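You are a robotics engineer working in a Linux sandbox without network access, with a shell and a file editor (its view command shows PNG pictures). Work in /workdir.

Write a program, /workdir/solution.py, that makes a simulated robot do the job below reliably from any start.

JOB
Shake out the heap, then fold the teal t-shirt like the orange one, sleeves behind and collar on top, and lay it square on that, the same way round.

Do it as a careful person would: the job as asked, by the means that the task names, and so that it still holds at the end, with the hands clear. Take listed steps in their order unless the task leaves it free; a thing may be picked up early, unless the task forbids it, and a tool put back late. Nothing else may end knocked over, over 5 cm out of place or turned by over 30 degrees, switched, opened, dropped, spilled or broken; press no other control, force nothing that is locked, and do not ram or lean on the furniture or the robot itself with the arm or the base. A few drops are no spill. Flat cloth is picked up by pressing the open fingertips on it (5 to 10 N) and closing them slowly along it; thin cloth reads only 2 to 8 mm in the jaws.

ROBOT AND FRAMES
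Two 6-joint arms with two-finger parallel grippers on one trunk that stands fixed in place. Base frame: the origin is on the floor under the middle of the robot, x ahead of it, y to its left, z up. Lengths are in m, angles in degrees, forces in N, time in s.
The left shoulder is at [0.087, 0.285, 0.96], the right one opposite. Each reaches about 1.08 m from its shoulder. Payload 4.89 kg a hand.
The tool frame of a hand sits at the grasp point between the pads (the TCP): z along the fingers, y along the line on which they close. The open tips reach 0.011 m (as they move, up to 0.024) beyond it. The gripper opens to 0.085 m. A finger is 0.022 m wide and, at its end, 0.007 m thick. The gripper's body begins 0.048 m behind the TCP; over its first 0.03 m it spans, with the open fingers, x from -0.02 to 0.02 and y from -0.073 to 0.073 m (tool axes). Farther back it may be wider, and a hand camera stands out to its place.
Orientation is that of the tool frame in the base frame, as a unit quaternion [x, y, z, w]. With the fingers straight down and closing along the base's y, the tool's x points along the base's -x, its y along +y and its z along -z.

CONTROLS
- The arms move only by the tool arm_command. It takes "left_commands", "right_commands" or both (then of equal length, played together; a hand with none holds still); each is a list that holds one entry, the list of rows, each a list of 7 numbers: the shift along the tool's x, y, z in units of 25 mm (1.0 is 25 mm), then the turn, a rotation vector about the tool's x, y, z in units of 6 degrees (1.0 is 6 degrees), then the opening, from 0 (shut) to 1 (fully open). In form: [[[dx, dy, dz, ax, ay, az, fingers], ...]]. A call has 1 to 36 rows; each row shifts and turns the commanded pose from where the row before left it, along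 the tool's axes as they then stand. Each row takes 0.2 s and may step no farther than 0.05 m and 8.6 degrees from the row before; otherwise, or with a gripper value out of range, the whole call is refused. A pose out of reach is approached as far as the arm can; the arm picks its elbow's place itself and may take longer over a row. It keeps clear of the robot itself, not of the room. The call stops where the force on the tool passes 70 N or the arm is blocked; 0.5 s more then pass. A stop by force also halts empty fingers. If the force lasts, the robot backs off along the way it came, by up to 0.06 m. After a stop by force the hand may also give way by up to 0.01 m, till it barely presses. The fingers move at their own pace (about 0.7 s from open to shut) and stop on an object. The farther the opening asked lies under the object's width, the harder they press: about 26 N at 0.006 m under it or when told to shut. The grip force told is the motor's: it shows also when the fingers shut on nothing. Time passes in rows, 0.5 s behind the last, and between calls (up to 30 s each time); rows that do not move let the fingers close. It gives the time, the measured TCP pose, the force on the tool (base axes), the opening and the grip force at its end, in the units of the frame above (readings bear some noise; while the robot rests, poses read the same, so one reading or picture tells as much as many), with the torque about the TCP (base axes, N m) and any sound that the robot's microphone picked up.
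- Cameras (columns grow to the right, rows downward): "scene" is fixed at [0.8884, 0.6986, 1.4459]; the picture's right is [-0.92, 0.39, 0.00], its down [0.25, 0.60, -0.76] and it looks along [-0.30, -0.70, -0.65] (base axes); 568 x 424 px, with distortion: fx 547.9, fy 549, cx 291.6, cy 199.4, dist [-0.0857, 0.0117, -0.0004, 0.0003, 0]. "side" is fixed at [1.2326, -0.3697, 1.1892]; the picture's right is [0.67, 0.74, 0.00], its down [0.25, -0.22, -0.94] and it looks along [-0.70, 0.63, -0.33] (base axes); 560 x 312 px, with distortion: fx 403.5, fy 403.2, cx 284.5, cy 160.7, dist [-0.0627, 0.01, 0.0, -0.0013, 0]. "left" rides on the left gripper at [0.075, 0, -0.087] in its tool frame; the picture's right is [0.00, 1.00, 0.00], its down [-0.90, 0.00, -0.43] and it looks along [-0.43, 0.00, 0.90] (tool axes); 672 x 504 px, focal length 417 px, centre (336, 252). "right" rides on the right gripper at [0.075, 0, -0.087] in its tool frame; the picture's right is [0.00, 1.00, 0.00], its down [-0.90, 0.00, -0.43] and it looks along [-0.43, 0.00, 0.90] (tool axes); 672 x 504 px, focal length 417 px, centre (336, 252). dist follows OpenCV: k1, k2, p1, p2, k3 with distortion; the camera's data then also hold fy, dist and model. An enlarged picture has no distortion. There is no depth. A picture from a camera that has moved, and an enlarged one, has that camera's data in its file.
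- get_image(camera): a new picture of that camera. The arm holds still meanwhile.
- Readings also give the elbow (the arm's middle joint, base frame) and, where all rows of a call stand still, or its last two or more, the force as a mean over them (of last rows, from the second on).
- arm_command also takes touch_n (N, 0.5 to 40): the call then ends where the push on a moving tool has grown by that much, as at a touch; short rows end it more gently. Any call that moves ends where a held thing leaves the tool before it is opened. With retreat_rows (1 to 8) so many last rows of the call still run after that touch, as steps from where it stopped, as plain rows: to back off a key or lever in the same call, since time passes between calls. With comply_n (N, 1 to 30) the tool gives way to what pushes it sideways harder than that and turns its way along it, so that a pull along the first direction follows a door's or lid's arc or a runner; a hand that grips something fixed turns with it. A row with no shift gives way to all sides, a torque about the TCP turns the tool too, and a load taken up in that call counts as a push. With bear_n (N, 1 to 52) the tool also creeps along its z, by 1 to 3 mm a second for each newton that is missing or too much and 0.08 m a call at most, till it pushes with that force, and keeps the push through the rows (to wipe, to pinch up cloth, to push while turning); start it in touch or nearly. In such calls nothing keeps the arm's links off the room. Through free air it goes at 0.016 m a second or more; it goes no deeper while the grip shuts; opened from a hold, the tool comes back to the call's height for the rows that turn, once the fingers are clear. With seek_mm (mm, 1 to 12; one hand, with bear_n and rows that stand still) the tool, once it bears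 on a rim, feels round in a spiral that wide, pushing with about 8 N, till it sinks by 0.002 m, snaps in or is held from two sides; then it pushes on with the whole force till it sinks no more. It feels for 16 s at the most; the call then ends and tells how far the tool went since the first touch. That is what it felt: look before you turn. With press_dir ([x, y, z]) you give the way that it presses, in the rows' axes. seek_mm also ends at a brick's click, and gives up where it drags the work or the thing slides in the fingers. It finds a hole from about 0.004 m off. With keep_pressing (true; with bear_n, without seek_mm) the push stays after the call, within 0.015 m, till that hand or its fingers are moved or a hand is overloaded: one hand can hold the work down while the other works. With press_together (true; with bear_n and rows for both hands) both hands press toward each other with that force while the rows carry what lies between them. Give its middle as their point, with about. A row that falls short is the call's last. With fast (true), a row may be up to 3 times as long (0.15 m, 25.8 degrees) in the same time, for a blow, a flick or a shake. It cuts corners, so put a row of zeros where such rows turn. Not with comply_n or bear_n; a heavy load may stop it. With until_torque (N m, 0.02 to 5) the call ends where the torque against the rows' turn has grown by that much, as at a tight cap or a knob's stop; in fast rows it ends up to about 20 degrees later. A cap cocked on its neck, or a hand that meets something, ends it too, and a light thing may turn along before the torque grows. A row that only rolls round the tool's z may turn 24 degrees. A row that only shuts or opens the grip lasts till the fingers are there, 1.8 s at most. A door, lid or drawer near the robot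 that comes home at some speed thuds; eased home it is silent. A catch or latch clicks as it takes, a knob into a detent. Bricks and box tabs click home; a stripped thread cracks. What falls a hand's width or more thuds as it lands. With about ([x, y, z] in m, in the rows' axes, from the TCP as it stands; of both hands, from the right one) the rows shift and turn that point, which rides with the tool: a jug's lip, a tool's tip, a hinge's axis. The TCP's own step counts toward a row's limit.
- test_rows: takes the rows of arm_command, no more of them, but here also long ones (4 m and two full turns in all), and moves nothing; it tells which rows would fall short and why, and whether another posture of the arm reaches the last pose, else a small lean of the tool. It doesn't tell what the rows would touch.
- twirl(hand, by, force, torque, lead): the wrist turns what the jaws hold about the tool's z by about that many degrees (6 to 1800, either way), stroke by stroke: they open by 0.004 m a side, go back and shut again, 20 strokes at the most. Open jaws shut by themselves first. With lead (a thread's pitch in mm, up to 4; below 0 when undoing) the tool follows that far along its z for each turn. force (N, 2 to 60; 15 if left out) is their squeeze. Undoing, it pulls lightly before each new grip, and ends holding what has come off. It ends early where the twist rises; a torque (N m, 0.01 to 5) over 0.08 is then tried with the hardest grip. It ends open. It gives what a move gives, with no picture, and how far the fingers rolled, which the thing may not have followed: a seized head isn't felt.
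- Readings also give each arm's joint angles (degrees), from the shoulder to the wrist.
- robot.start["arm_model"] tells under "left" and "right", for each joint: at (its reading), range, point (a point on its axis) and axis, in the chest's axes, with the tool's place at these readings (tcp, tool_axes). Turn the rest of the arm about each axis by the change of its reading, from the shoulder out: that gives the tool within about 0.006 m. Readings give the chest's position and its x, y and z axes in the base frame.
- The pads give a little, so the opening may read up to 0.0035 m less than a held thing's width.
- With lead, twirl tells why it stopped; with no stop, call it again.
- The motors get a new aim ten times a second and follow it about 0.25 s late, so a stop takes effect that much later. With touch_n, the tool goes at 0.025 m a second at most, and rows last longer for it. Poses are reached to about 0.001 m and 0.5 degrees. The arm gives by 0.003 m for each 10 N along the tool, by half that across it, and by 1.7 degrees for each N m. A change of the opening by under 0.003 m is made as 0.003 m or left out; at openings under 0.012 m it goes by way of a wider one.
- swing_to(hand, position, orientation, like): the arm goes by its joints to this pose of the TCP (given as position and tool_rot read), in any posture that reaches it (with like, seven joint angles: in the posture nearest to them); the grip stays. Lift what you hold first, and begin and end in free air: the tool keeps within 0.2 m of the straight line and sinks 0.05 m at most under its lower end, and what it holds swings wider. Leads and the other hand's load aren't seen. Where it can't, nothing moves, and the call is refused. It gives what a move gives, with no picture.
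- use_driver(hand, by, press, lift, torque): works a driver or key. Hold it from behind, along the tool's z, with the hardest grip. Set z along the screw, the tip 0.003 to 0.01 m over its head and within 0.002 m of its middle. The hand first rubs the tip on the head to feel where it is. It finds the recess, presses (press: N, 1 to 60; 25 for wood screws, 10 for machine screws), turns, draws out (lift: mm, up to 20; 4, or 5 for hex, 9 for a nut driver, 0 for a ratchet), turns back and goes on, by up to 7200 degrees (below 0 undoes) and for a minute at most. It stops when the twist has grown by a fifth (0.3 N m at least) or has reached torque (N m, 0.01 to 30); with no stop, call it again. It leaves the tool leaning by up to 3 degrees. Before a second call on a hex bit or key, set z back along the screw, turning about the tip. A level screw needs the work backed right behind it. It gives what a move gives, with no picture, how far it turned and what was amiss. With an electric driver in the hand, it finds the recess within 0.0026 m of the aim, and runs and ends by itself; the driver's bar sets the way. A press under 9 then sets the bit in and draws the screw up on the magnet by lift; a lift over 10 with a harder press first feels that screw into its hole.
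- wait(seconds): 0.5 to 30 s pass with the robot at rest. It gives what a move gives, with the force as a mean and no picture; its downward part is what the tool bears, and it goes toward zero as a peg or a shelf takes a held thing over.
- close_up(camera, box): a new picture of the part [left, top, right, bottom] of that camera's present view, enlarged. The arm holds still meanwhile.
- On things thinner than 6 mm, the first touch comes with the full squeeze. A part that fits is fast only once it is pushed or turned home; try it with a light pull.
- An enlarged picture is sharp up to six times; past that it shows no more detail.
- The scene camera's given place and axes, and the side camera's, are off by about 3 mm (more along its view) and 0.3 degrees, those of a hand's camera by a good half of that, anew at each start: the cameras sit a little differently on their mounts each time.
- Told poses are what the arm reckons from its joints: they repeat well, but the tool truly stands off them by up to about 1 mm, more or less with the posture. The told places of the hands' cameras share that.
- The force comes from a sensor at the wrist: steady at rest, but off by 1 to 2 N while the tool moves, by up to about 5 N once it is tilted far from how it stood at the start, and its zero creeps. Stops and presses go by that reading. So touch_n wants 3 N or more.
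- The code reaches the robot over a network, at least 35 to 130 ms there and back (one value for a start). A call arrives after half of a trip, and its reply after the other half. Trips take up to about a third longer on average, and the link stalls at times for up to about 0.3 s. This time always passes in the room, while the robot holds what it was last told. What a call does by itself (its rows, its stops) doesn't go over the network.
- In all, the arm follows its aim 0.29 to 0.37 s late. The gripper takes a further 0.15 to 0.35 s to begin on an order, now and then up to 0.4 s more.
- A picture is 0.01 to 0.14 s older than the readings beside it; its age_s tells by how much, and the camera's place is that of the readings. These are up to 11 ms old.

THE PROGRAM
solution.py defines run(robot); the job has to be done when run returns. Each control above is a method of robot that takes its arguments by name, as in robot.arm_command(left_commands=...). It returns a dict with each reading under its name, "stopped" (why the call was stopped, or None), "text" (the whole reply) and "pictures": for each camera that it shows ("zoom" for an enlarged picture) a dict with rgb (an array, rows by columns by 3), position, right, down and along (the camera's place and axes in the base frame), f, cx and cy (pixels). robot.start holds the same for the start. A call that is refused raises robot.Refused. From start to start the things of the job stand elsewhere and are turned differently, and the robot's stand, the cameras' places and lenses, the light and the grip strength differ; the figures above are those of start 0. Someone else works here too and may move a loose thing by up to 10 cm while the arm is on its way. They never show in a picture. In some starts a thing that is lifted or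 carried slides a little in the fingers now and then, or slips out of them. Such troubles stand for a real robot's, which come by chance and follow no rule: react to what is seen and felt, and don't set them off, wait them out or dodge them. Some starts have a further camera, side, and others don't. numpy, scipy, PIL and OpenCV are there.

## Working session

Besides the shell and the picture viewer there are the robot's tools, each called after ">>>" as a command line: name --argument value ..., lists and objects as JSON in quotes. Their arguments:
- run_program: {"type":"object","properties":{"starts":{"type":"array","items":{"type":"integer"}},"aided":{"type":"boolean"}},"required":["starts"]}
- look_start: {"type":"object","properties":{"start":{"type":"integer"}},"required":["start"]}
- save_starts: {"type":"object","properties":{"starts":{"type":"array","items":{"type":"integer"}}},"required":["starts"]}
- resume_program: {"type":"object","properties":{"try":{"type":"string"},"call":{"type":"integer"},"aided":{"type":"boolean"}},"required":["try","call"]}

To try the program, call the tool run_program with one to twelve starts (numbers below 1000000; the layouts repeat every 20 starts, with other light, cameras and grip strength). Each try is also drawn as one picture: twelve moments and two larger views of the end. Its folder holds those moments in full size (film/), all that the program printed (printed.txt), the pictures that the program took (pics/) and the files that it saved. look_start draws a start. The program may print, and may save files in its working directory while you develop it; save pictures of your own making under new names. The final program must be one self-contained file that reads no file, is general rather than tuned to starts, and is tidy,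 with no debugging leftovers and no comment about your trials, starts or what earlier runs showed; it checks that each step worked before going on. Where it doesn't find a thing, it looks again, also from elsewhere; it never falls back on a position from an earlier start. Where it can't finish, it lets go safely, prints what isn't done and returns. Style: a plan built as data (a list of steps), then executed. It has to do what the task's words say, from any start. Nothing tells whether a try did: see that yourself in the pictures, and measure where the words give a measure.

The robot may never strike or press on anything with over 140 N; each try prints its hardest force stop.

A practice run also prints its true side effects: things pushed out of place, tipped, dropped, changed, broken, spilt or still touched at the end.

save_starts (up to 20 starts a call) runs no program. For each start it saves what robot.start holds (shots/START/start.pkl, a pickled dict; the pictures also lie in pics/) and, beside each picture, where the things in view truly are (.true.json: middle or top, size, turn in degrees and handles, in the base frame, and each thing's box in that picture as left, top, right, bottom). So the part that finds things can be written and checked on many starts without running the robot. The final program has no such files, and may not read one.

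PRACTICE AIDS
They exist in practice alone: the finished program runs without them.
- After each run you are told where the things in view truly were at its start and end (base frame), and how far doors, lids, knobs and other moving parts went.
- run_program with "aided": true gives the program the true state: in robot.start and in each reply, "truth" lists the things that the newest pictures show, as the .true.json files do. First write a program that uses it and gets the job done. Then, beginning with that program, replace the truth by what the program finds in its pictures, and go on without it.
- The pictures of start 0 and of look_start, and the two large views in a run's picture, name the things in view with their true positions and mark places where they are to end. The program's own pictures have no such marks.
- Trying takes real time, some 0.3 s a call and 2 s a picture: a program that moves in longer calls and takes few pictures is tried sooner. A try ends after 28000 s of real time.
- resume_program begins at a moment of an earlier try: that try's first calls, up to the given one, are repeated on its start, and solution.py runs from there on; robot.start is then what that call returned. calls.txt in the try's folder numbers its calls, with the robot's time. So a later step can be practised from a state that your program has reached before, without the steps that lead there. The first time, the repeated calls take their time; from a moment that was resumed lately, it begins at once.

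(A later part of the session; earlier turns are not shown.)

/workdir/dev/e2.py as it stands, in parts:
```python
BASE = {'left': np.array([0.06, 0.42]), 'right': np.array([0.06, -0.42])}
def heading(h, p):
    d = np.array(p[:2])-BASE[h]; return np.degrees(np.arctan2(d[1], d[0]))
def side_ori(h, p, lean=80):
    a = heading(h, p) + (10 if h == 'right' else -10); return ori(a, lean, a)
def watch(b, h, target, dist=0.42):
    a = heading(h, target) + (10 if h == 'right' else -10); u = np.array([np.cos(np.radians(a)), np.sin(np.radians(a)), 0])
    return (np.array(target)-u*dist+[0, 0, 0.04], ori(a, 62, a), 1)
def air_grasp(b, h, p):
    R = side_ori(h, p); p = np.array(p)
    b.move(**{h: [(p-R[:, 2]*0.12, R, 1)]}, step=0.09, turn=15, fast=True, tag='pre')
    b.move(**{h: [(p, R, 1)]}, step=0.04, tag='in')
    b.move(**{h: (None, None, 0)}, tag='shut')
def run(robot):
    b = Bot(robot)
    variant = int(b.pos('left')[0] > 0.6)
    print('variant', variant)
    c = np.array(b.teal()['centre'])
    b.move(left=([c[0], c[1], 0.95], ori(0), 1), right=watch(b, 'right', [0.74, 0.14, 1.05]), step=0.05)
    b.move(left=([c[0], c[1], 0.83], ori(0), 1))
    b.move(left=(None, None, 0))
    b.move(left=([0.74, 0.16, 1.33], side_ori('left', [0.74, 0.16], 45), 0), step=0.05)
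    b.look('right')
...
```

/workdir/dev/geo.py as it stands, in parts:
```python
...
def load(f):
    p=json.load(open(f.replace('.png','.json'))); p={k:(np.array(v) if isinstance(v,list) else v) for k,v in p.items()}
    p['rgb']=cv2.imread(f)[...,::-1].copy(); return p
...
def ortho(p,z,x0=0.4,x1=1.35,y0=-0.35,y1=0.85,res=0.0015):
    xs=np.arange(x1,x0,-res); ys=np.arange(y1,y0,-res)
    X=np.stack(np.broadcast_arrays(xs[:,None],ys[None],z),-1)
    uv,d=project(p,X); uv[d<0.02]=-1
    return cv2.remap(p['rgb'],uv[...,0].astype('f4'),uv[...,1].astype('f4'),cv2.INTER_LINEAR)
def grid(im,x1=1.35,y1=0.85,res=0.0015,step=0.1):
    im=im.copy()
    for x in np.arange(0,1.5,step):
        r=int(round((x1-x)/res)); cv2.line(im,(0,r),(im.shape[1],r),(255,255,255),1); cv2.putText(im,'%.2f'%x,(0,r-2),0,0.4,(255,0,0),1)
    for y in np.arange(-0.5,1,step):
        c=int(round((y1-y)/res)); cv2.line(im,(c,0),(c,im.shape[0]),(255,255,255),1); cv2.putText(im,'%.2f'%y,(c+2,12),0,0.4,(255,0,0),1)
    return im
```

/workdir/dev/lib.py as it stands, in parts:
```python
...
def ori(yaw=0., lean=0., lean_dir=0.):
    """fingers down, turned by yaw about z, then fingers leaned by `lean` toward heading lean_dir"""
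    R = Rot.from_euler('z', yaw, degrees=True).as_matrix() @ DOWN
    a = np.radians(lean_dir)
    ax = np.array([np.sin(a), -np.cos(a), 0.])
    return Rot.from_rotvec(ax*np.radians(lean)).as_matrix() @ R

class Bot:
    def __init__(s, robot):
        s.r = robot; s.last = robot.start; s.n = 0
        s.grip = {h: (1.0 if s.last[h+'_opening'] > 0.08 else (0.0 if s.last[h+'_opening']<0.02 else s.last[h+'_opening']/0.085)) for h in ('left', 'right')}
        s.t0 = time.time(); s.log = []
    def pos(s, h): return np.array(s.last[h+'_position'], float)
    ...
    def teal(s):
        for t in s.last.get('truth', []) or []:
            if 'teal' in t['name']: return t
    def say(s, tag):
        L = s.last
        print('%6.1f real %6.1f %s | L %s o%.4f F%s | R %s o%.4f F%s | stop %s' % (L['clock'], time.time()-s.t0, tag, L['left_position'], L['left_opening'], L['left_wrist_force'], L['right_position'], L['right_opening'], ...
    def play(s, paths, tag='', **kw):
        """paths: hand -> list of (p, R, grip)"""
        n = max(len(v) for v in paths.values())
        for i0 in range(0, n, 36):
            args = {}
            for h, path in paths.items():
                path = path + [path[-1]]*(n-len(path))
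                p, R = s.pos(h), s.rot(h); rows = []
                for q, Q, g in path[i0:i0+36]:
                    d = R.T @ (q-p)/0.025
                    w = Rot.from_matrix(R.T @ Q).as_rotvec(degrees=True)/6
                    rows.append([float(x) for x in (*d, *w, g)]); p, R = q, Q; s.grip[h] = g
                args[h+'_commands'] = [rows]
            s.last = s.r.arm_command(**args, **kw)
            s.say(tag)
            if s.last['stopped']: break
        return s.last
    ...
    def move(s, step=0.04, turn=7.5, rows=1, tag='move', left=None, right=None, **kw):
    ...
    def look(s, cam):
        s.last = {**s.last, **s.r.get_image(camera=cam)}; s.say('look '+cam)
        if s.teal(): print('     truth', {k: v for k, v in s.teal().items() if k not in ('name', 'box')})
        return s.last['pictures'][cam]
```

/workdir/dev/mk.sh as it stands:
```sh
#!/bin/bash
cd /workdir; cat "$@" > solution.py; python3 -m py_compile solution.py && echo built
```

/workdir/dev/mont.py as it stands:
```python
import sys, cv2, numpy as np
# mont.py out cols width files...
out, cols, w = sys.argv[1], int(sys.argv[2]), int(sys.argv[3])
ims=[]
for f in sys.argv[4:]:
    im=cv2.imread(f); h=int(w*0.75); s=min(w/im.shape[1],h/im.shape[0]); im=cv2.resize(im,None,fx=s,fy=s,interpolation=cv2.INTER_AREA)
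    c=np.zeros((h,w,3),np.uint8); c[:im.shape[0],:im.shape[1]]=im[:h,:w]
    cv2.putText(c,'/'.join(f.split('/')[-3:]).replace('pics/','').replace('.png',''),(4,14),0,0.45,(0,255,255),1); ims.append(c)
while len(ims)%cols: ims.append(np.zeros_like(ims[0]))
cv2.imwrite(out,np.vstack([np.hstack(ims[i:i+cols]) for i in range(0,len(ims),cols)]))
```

View /workdir/mine/m.png

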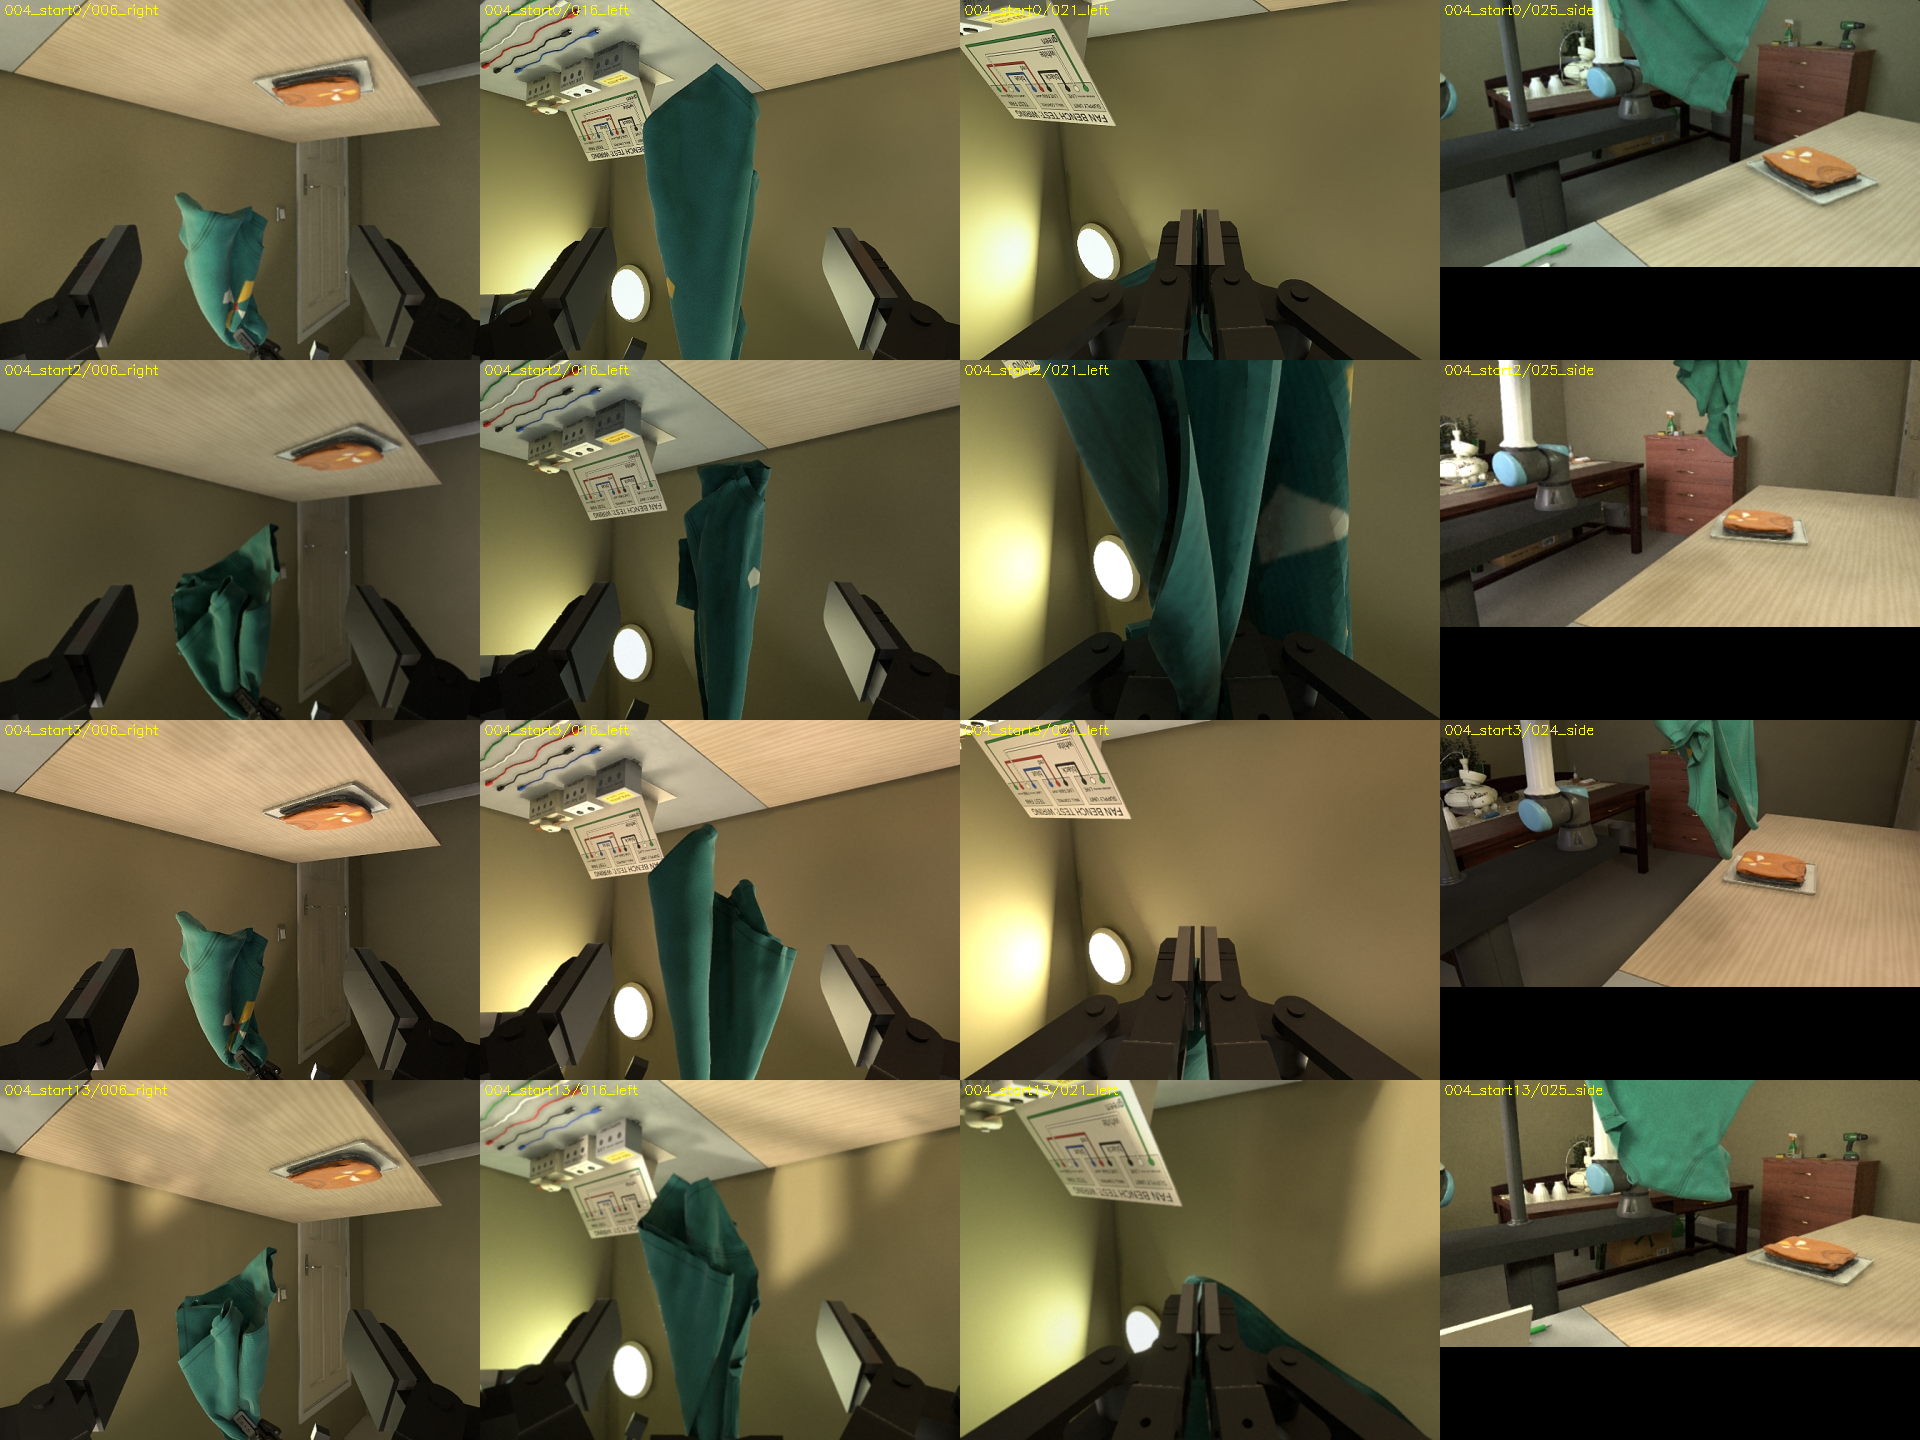

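```bash
cd /workdir; python3 - <<'E'
s=open('dev/lib.py').read()
s=s.replace("s.t0 = time.time(); s.log = []","s.t0 = time.time(); s.f = open('log.txt', 'w')")
a=s.index("    def say(s, tag):"); b=s.index("    def play(")
s=s[:a]+'''    def note(s, *a): print(*a, file=s.f, flush=True)
    def say(s, tag):
        L = s.last; s.n += 1
        f = lambda h: '%s o%.1f F%s' % (np.round(L[h+'_position'], 3).tolist(), L[h+'_opening']*1000, np.round(L[h+'_wrist_force']).astype(int).tolist())
        s.note('%d %.1f/%.0f %s | L %s | R %s %s' % (s.n, L['clock'], time.time()-s.t0, tag, f('left'), f('right'), L['stopped'] or ''))
'''+s[b:]
s=s.replace("if s.teal(): print('     truth', {k: v for k, v in s.teal().items() if k not in ('name', 'box')})","if s.teal(): s.note('     truth', [s.teal()[k] for k in ('own_corners', 'neck', 'top_z', 'lies_open')])")
s+='''
BASE = {'left': np.array([0.06, 0.42]), 'right': np.array([0.06, -0.42])}
TZ = 0.74
def heading(h, p):
    d = np.array(p[:2])-BASE[h]; return np.degrees(np.arctan2(d[1], d[0]))
def reach_ori(h, p, yaw, least=0):
    r = np.linalg.norm(np.array(p[:2])-BASE[h])
    return ori(yaw, max(least, np.clip((r-0.88)/0.004, 0, 50)), heading(h, p))
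def overhead(b, x=0.76, y=0.17, z=1.25, h='left'):
    b.move(**{h: ([x, y, z], ori(0, -18, 0), 1)}, step=0.1, turn=18, fast=True, tag='overhead')
    return b.look(h)
def tipz(R, w):
    reach = 0.024-0.013*(w/0.085)**2
    pts = [R@np.array([sx*0.011, sy*(w/2+e), reach]) for sx in (-1, 1) for sy in (-1, 1) for e in (0, 0.007)]
    return -min(p[2] for p in pts)
def pinch(b, spots, w=0.045, force=7, z=TZ):
    """spots: hand -> (xy, R)"""
    b.move(**{h: [([*xy, z+0.08], R, w/0.085), ([*xy, z+tipz(R, w)+0.012], R, w/0.085)] for h, (xy, R) in spots.items()}, step=0.05, tag='above')
    for h, (xy, R) in spots.items():
        b.move(**{h: ([*xy, z+tipz(R, w)-0.006], R)}, step=0.005, touch_n=4, tag='touch')
    b.move(**{h: (b.pos(h)+[0, 0, 0.001], None, 0) for h in spots}, rows=6, bear_n=force, tag='pinch')
'''
open('dev/lib.py','w').write(s)
E
cat > dev/e3.py <<'E'
def run(robot):
    b = Bot(robot)
    RL, RR = ori(0, 30, 0), ori(0, 30, 20)
    b.move(left=[([0.62, 0.37, 1.08], RL), ([0.70, 0.37, 0.93], RL), ([0.90, 0.37, 0.80], RL)], right=[([0.62, -0.12, 1.08], RR), ([0.70, -0.12, 0.93], RR), ([0.90, -0.12, 0.80], RR)], step=0.05, tag='lay')
    b.move(right=[([0.90, -0.12, 0.81], RR, 0.6), ([0.90, -0.12, 0.82], RR, 0.6), ([0.8, -0.1, 0.95], RR, 1)], rows=2, tag='release')
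    overhead(b, 0.68, 0.08, 1.2, 'right')
    b.look('scene')
    oc = np.array(b.teal()['own_corners']); c = np.array(b.teal()['centre'])
    d = c[:2]-oc[2, :2]; d /= np.linalg.norm(d); p = oc[2, :2]+0.02*d
    b.move(right=([*p, 0.92], reach_ori('right', p, 0), 0.5), step=0.1, turn=18, fast=True)
    pinch(b, {'right': (p, reach_ori('right', p, 0))})
    b.look('right')
    RL, RR = ori(0, 30, 0), ori(0, 30, 20)
    b.move(left=[([0.85, 0.37, 0.9], RL), ([0.75, 0.36, 1.22], RL)], right=[([*p, 0.9], RR), ([0.75, 0.02, 1.30], RR)], step=0.05, tag='lift')
    b.look('scene'); b.look('side')
E
dev/mk.sh dev/lib.py dev/e3.py; cat runs/004_start0/calls.txt | tail -4
```

```text
built
17 29.1 s get_image
18 31.9 s arm_command
19 32.0 s get_image
20 32.1 s get_image
```

>>> resume_program --try "004_start0" --call 18 --aided true

```text
start 0: the program ran to its end; ended at 59 s after 13 calls; force stops 0; side effects: te tee is still touched; picture: runs/005_start0/film.png
truly, at the start (base frame, m): teal t-shirt middle [0.781, 0.22, 0.775], its own corners (two of the hem, then the upper outer ends) [[0.862, 0.215, 0.742], [0.786, 0.197, 0.741], [0.764, 0.318, 0.741], [0.842, 0.147, 0.744]], the middle of its top edge [0.69, 0.273, 0.741], 17% lying open; green lead plug middle [0.633, -0.169, 0.746], turned -1.0 degrees; white lead plug middle [0.669, -0.219, 0.746], turned -1.0 degrees; red lead plug middle [0.705, -0.239, 0.746], turned -1.0 degrees; folded orange t-shirt middle [0.784, 0.542, 0.775], turned -102.0 degrees; blue lead plug middle [0.777, -0.269, 0.746], turned -1.0 degrees; black lead plug middle [0.741, -0.329, 0.746], turned -1.0 degrees; folded grey t-shirt middle [0.788, 0.545, 0.754], turned -103.0 degrees; laundry tray middle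 [0.788, 0.542, 0.746], turned -102.0 degrees
truly, at the end (base frame, m): teal t-shirt middle [0.785, 0.142, 1.07], its own corners (two of the hem, then the upper outer ends) [[0.737, 0.382, 0.952], [0.754, 0.359, 1.198], [0.737, 0.026, 1.271], [0.794, 0.057, 0.799]], the middle of its top edge [0.738, -0.035, 1.045], 13% lying open
```

```bash
cd /workdir; d=$(ls -d runs/* | tail -1); ls $d $d/pics; cat $d/log.txt; python3 dev/mont.py mine/m.png 3 640 $(ls $d/pics/*.png | tail -6)
```

```text
runs/005_start0:
calls.txt
film
film.png
log.txt
pics
printed.txt
solution.py

runs/005_start0/pics:
029_right.json
029_right.png
030_scene.json
030_scene.png
037_right.json
037_right.png
039_scene.json
039_scene.png
040_side.json
040_side.png
1 36.3/37 lay | L [0.9, 0.37, 0.801] o2.4 F[0, 1, 0] | R [0.902, -0.121, 0.801] o3.2 F[-1, 2, 1] 
2 38.8/58 release | L [0.9, 0.37, 0.801] o2.4 F[-1, 1, 0] | R [0.801, -0.1, 0.95] o85.3 F[0, 1, 2] 
3 40.7/75 overhead | L [0.9, 0.369, 0.801] o2.4 F[0, 0, 0] | R [0.712, 0.034, 1.135] o85.3 F[0, 0, 0] 
4 40.7/77 look right | L [0.9, 0.369, 0.801] o2.4 F[0, 0, 0] | R [0.712, 0.034, 1.135] o85.3 F[0, 0, 0] 
     truth [[[0.767, 0.195, 0.742], [0.902, 0.369, 0.78], [0.62, 0.169, 0.748], [0.928, -0.132, 0.748]], [0.775, -0.067, 0.742], 0.821, 0.58]
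5 40.7/79 look scene | L [0.9, 0.369, 0.801] o2.4 F[0, 0, 0] | R [0.712, 0.034, 1.135] o85.3 F[0, 0, 0] 
     truth [[[0.767, 0.195, 0.742], [0.902, 0.369, 0.78], [0.62, 0.169, 0.748], [0.928, -0.132, 0.748]], [0.775, -0.067, 0.742], 0.821, 0.58]
6 42.6/92 move | L [0.9, 0.369, 0.801] o2.4 F[-1, 1, 0] | R [0.638, 0.163, 0.919] o42.4 F[0, 1, 0] 
7 44.5/107 above | L [0.9, 0.369, 0.801] o2.4 F[0, 0, 0] | R [0.64, 0.164, 0.772] o45.6 F[0, 0, 0] 
8 46.0/119 touch | L [0.9, 0.369, 0.801] o2.4 F[0, 0, 0] | R [0.64, 0.164, 0.764] o45.6 F[0, 0, 1] stopped in row 4 (right hand): the force on the tool changed by as much as was asked; the commanded pose now lies on the row's line, as far along as the tool got
9 54.1/196 pinch | L [0.9, 0.369, 0.801] o2.4 F[0, 0, 0] | R [0.64, 0.164, 0.766] o5.6 F[0, 1, 8] 
10 54.1/199 look right | L [0.9, 0.369, 0.801] o2.4 F[0, 0, 0] | R [0.64, 0.164, 0.766] o5.6 F[0, 1, 8] 
     truth [[[0.767, 0.197, 0.742], [0.902, 0.369, 0.779], [0.618, 0.169, 0.75], [0.924, -0.132, 0.748]], [0.769, -0.06, 0.742], 0.821, 0.57]
11 58.4/233 lift | L [0.751, 0.359, 1.219] o2.4 F[0, 0, 0] | R [0.75, 0.02, 1.296] o3.6 F[-1, 2, 1] 
12 58.4/235 look scene | L [0.751, 0.359, 1.219] o2.4 F[0, 0, 0] | R [0.75, 0.02, 1.296] o3.6 F[-1, 2, 1] 
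     truth [[[0.734, 0.38, 0.952], [0.754, 0.359, 1.198], [0.737, 0.026, 1.271], [0.79, 0.058, 0.799]], [0.735, -0.035, 1.046], 1.296, 0.13]
13 58.4/236 look side | L [0.751, 0.359, 1.219] o2.4 F[0, 0, 0] | R [0.75, 0.02, 1.296] o3.6 F[-1, 2, 1] 
     truth [[[0.736, 0.381, 0.952], [0.754, 0.359, 1.198], [0.737, 0.026, 1.271], [0.793, 0.058, 0.799]], [0.737, -0.035, 1.045], 1.296, 0.13]
```

View /workdir/mine/m.png

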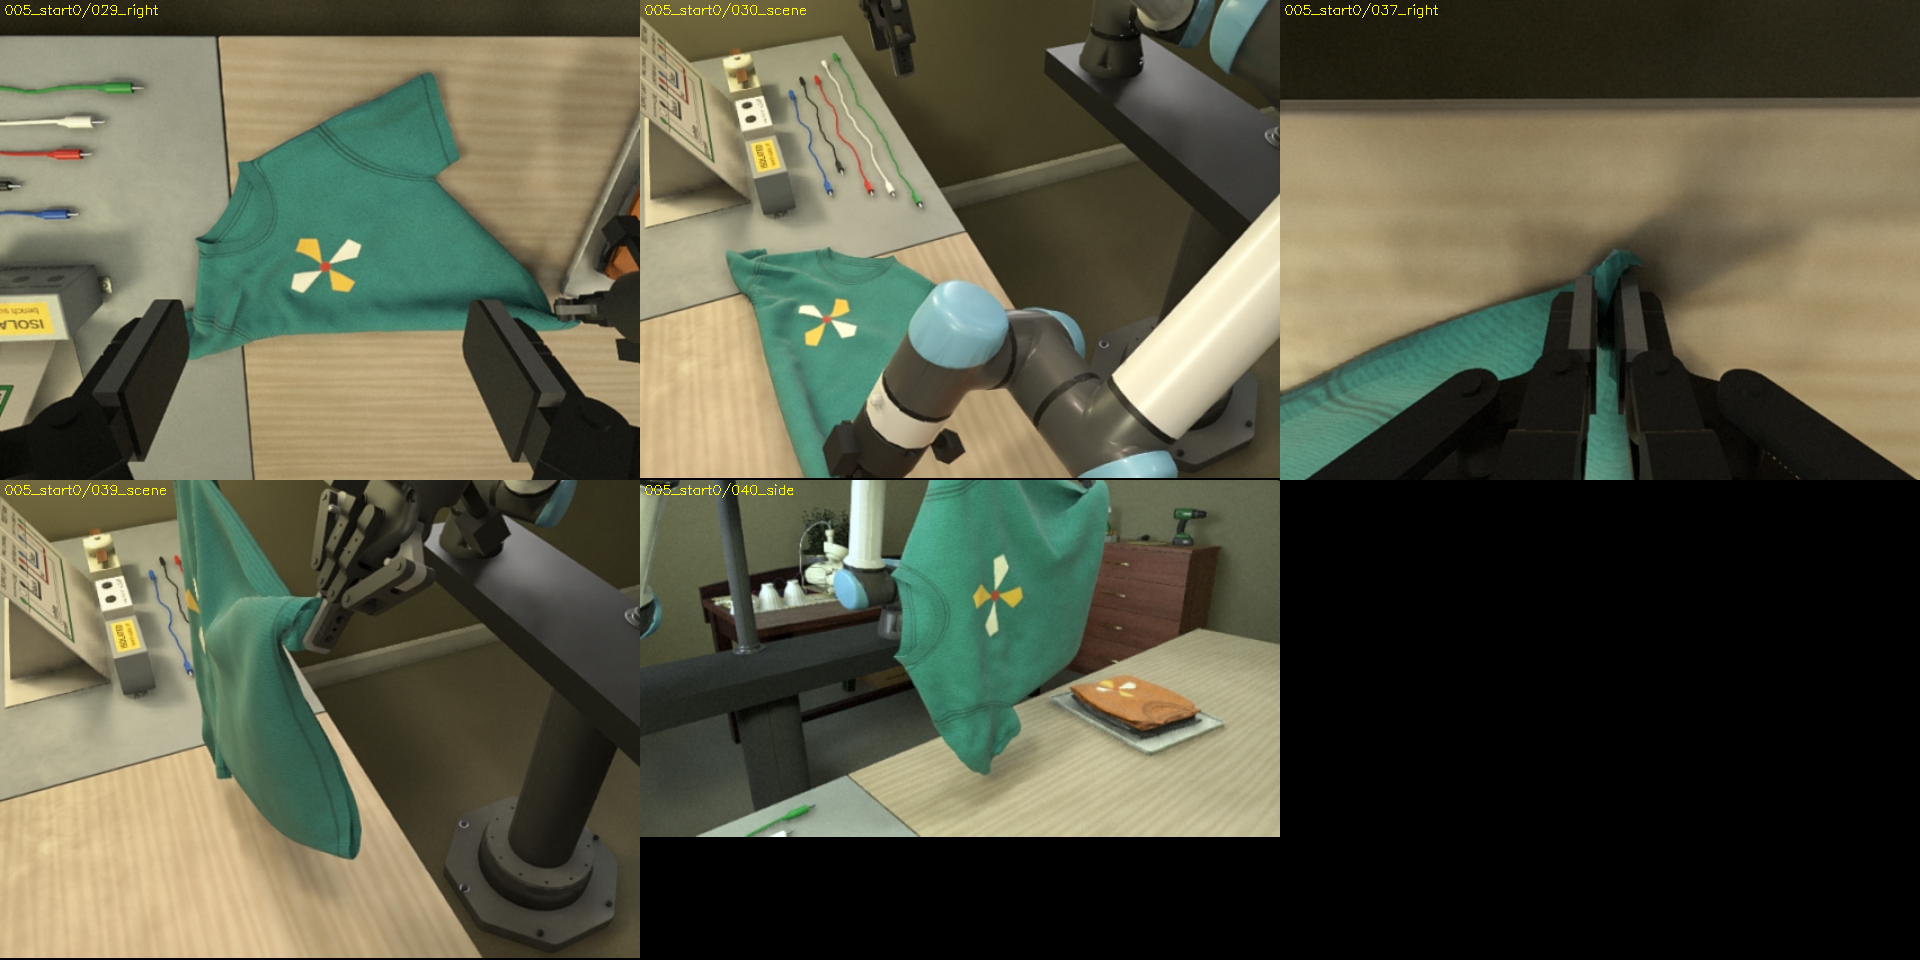

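```bash
cd /workdir; cat > dev/kin.py <<'E'
import numpy as np, pickle
from scipy.spatial.transform import Rotation as Rot
from scipy.optimize import least_squares
M = pickle.load(open('/workdir/shots/0/start.pkl','rb'))['arm_model']
IDX=[0,1,3,4,5,6]
def fk(h,q,pts=False):
    m=M[h]; R=np.eye(3); t=np.zeros(3); P=[]
    for i,a in zip(IDX,q):
        ax=np.array(m['axis'][i]); p=np.array(m['point'][i]); P.append(R@p+t+[0,0,.96])
        Q=Rot.from_rotvec(ax/np.linalg.norm(ax)*np.radians(a-m['at'][i])).as_matrix()
        t=t+R@(p-Q@p); R=R@Q
    out=R@np.array(m['tcp'])+t+[0,0,.96], R@np.array(m['tool_axes']).T
    return (out,P) if pts else out
def ik(h,p,R,q0=None):
    m=M[h]; lo,hi=np.array(m['range'])[IDX].T
    q0=np.array(m['at'])[IDX] if q0 is None else q0
    def f(q):
        a,A=fk(h,q); return np.r_[a-p,0.2*Rot.from_matrix(A@R.T).as_rotvec()]
    r=least_squares(f,np.clip(q0,lo+.01,hi-.01),bounds=(lo,hi)); return r.x,np.linalg.norm(r.fun)
E
python3 - <<'E'
import sys; sys.path.insert(0,'dev')
from geo import *
p=load('runs/005_start0/pics/029_right.png')
im=grid(ortho(p,.744,0.55,1.0,-0.2,0.45,0.0005),1.0,0.45,0.0005,0.05)
for x,y in [[0.767, 0.195], [0.62, 0.169], [0.928, -0.132], [0.775, -0.067]]: cv2.circle(im,(int((0.45-y)/.0005),int((1-x)/.0005)),5,(255,0,255),2)
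cv2.imwrite('mine/m.png',im[...,::-1])
from kin import *
for h in M:
    (p,R),P=fk(h,[0,0,90,90,90,0],True); print(h,p.round(4),R.round(2).tolist(),np.round(P,4).tolist())
E
```

```text
left [0.552 0.286 1.143] [[-1.0, -0.0, -0.0], [-0.0, 1.0, -0.0], [0.0, -0.0, -1.0]] [[0.06, 0.42, 0.96], [0.06, 0.282, 0.96], [0.06, 0.413, 1.385], [0.452, 0.413, 1.385], [0.452, 0.286, 1.385], [0.552, 0.2861, 1.285]]
right [ 0.552  -0.286   1.1429] [[-1.0, 0.0, -0.0], [0.0, 1.0, 0.0], [0.0, 0.0, -1.0]] [[0.06, -0.42, 0.96], [0.0601, -0.282, 0.96], [0.06, -0.413, 1.385], [0.452, -0.413, 1.385], [0.452, -0.286, 1.385], [0.552, -0.286, 1.2849]]
```

View /workdir/mine/m.png

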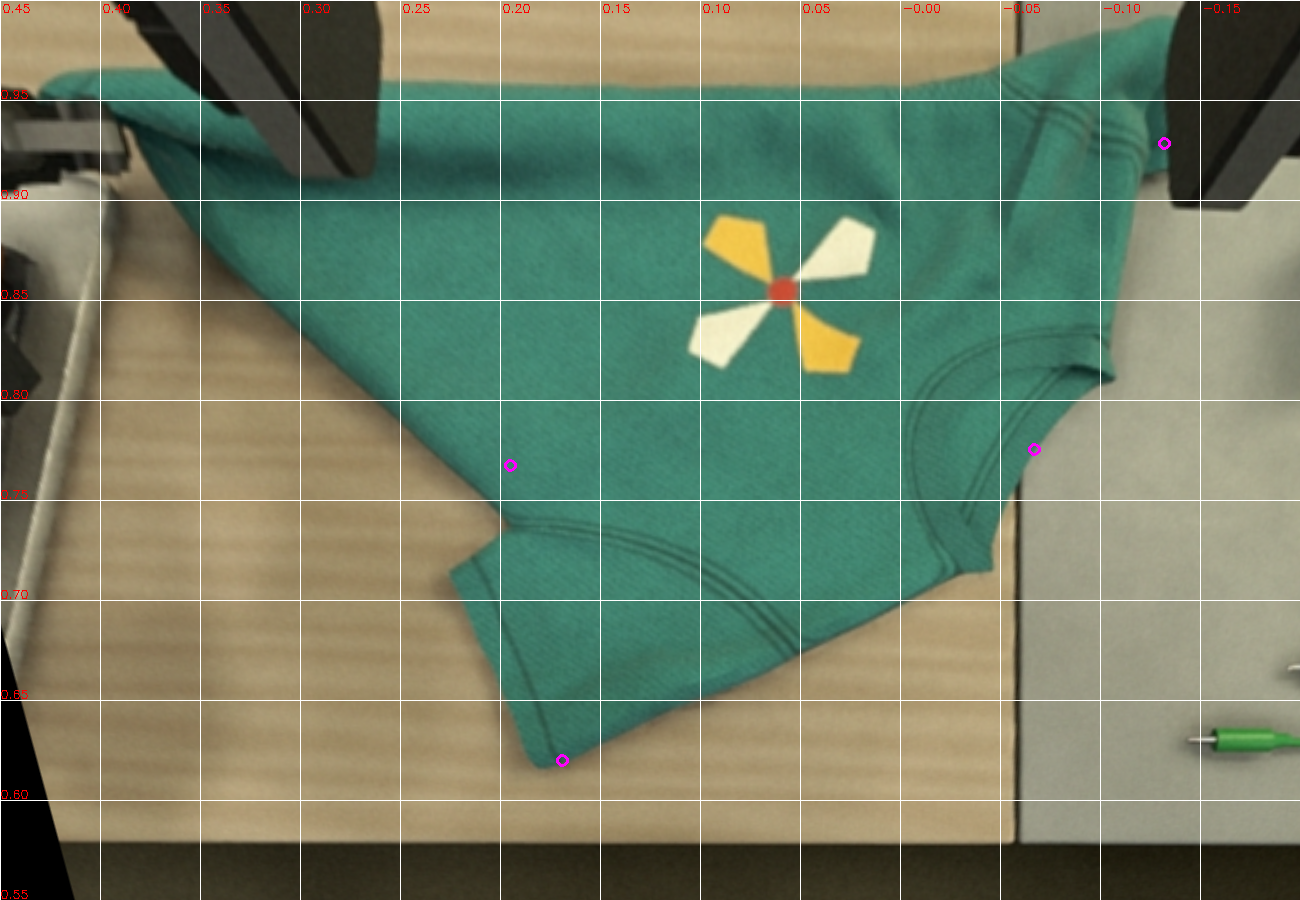

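```bash
cd /workdir; cat runs/005_start0/calls.txt | sed -n '17,22p'; cat > mine/col.py <<'E'
import pickle, numpy as np, cv2, glob
def teal(rgb):
    r,g,b=np.moveaxis(cv2.GaussianBlur(rgb,(3,3),0).astype('f4')+2,-1,0)
    return (g>1.35*r)&(b>0.62*g)&(b<1.3*g)&(b>1.2*r)
def orange(rgb):
    r,g,b=np.moveaxis(cv2.GaussianBlur(rgb,(3,3),0).astype('f4')+2,-1,0)
    return (r>1.4*g)&(g>1.4*b)&(r>70)
ims=[]
for s in range(20):
    d=pickle.load(open(f'shots/{s}/start.pkl','rb')); o=[]
    for c in ['left','right','scene']:
        rgb=d['pictures'][c]['rgb']; t=teal(rgb); m=orange(rgb)
        f=rgb.astype('f4')+2
        te=cv2.erode(t.astype('u1'),np.ones((9,9)))>0; me=cv2.erode(m.astype('u1'),np.ones((9,9)))>0
        q=lambda v: np.percentile(v,[1,50,99]).round(2).tolist() if len(v) else None
        if c=='left' or (c=='right' and s in(12,13)): print(s,c,'teal g/r',q((f[...,1]/f[...,0])[te]),'b/g',q((f[...,2]/f[...,1])[te]),'or r/g',q((f[...,0]/f[...,1])[me]),'g/b',q((f[...,1]/f[...,2])[me]))
        v=rgb.copy(); v[t]=[255,0,255]; v[m]=[0,0,255]; ims.append(cv2.resize(v,(216,162)))
cv2.imwrite('mine/m.png',np.vstack([np.hstack(ims[i:i+9]+[np.zeros_like(ims[0])]*(9-len(ims[i:i+9]))) for i in range(0,60,9)])[...,::-1])
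E
python3 mine/col.py
```

```text
17 29.1 s get_image
18 31.9 s arm_command
19 36.3 s arm_command
20 38.8 s arm_command
21 40.7 s arm_command
22 40.8 s get_image
0 left teal g/r [1.44, 1.96, 5.67] b/g [0.64, 0.85, 0.91] or r/g [1.52, 1.59, 1.68] g/b [1.79, 2.08, 2.4]
1 left teal g/r [1.55, 1.92, 2.6] b/g [0.69, 0.84, 0.87] or r/g [1.5, 1.57, 1.75] g/b [1.76, 2.03, 2.6]
2 left teal g/r [1.54, 2.11, 3.59] b/g [0.8, 0.92, 0.95] or r/g [1.52, 1.6, 1.72] g/b [1.74, 2.04, 2.37]
3 left teal g/r [1.44, 1.78, 2.91] b/g [0.72, 0.87, 0.91] or r/g [1.66, 1.74, 1.88] g/b [1.77, 2.1, 2.43]
4 left teal g/r [1.45, 1.98, 2.84] b/g [0.81, 0.91, 0.95] or r/g [1.46, 1.52, 1.62] g/b [1.68, 1.92, 2.19]
5 left teal g/r [1.47, 1.8, 2.2] b/g [0.83, 0.89, 0.92] or r/g [1.62, 1.69, 1.83] g/b [1.72, 2.03, 2.38]
6 left teal g/r [1.47, 1.97, 3.11] b/g [0.76, 0.91, 0.95] or r/g [1.42, 1.46, 1.6] g/b [1.75, 1.91, 2.25]
7 left teal g/r [1.51, 1.92, 2.73] b/g [0.79, 0.88, 0.93] or r/g [1.59, 1.68, 1.96] g/b [1.83, 2.12, 2.74]
8 left teal g/r [1.49, 1.8, 2.09] b/g [0.76, 0.86, 0.9] or r/g [1.41, 1.5, 1.79] g/b [1.69, 1.87, 2.42]
9 left teal g/r [1.58, 1.89, 3.0] b/g [0.7, 0.81, 0.85] or r/g [1.6, 1.73, 1.91] g/b [2.02, 2.33, 2.91]
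10 left teal g/r [1.55, 1.81, 2.07] b/g [0.71, 0.83, 0.87] or r/g [1.56, 1.69, 1.84] g/b [1.85, 2.1, 2.52]
11 left teal g/r [1.51, 1.8, 2.33] b/g [0.74, 0.83, 0.87] or r/g [1.65, 1.77, 1.87] g/b [1.98, 2.28, 2.73]
12 left teal g/r [1.57, 1.9, 2.74] b/g [0.69, 0.84, 0.87] or r/g [1.49, 1.57, 1.93] g/b [1.78, 2.05, 3.0]
12 right teal g/r [1.48, 2.0, 3.27] b/g [0.72, 0.86, 0.9] or r/g None g/b None
13 left teal g/r [1.53, 1.95, 2.51] b/g [0.72, 0.83, 0.86] or r/g [1.54, 1.6, 2.08] g/b [1.75, 2.11, 2.58]
13 right teal g/r [1.46, 1.84, 2.23] b/g [0.8, 0.85, 0.89] or r/g None g/b None
14 left teal g/r [1.5, 1.78, 2.64] b/g [0.75, 0.83, 0.88] or r/g [1.52, 1.61, 1.8] g/b [1.72, 2.03, 2.57]
15 left teal g/r [1.52, 1.98, 2.75] b/g [0.8, 0.9, 0.93] or r/g [1.53, 1.61, 1.74] g/b [1.73, 1.95, 2.27]
16 left teal g/r [1.52, 1.84, 2.56] b/g [0.73, 0.83, 0.89] or r/g [1.58, 1.71, 1.88] g/b [1.8, 2.21, 2.74]
17 left teal g/r [1.56, 1.84, 2.27] b/g [0.73, 0.82, 0.86] or r/g [1.64, 1.73, 1.81] g/b [2.02, 2.31, 2.72]
18 left teal g/r [1.57, 1.79, 2.3] b/g [0.71, 0.83, 0.86] or r/g [1.61, 1.76, 1.94] g/b [1.9, 2.18, 2.71]
19 left teal g/r [1.52, 2.0, 2.71] b/g [0.83, 0.9, 0.94] or r/g [1.54, 1.6, 1.7] g/b [1.84, 2.13, 2.35]
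```

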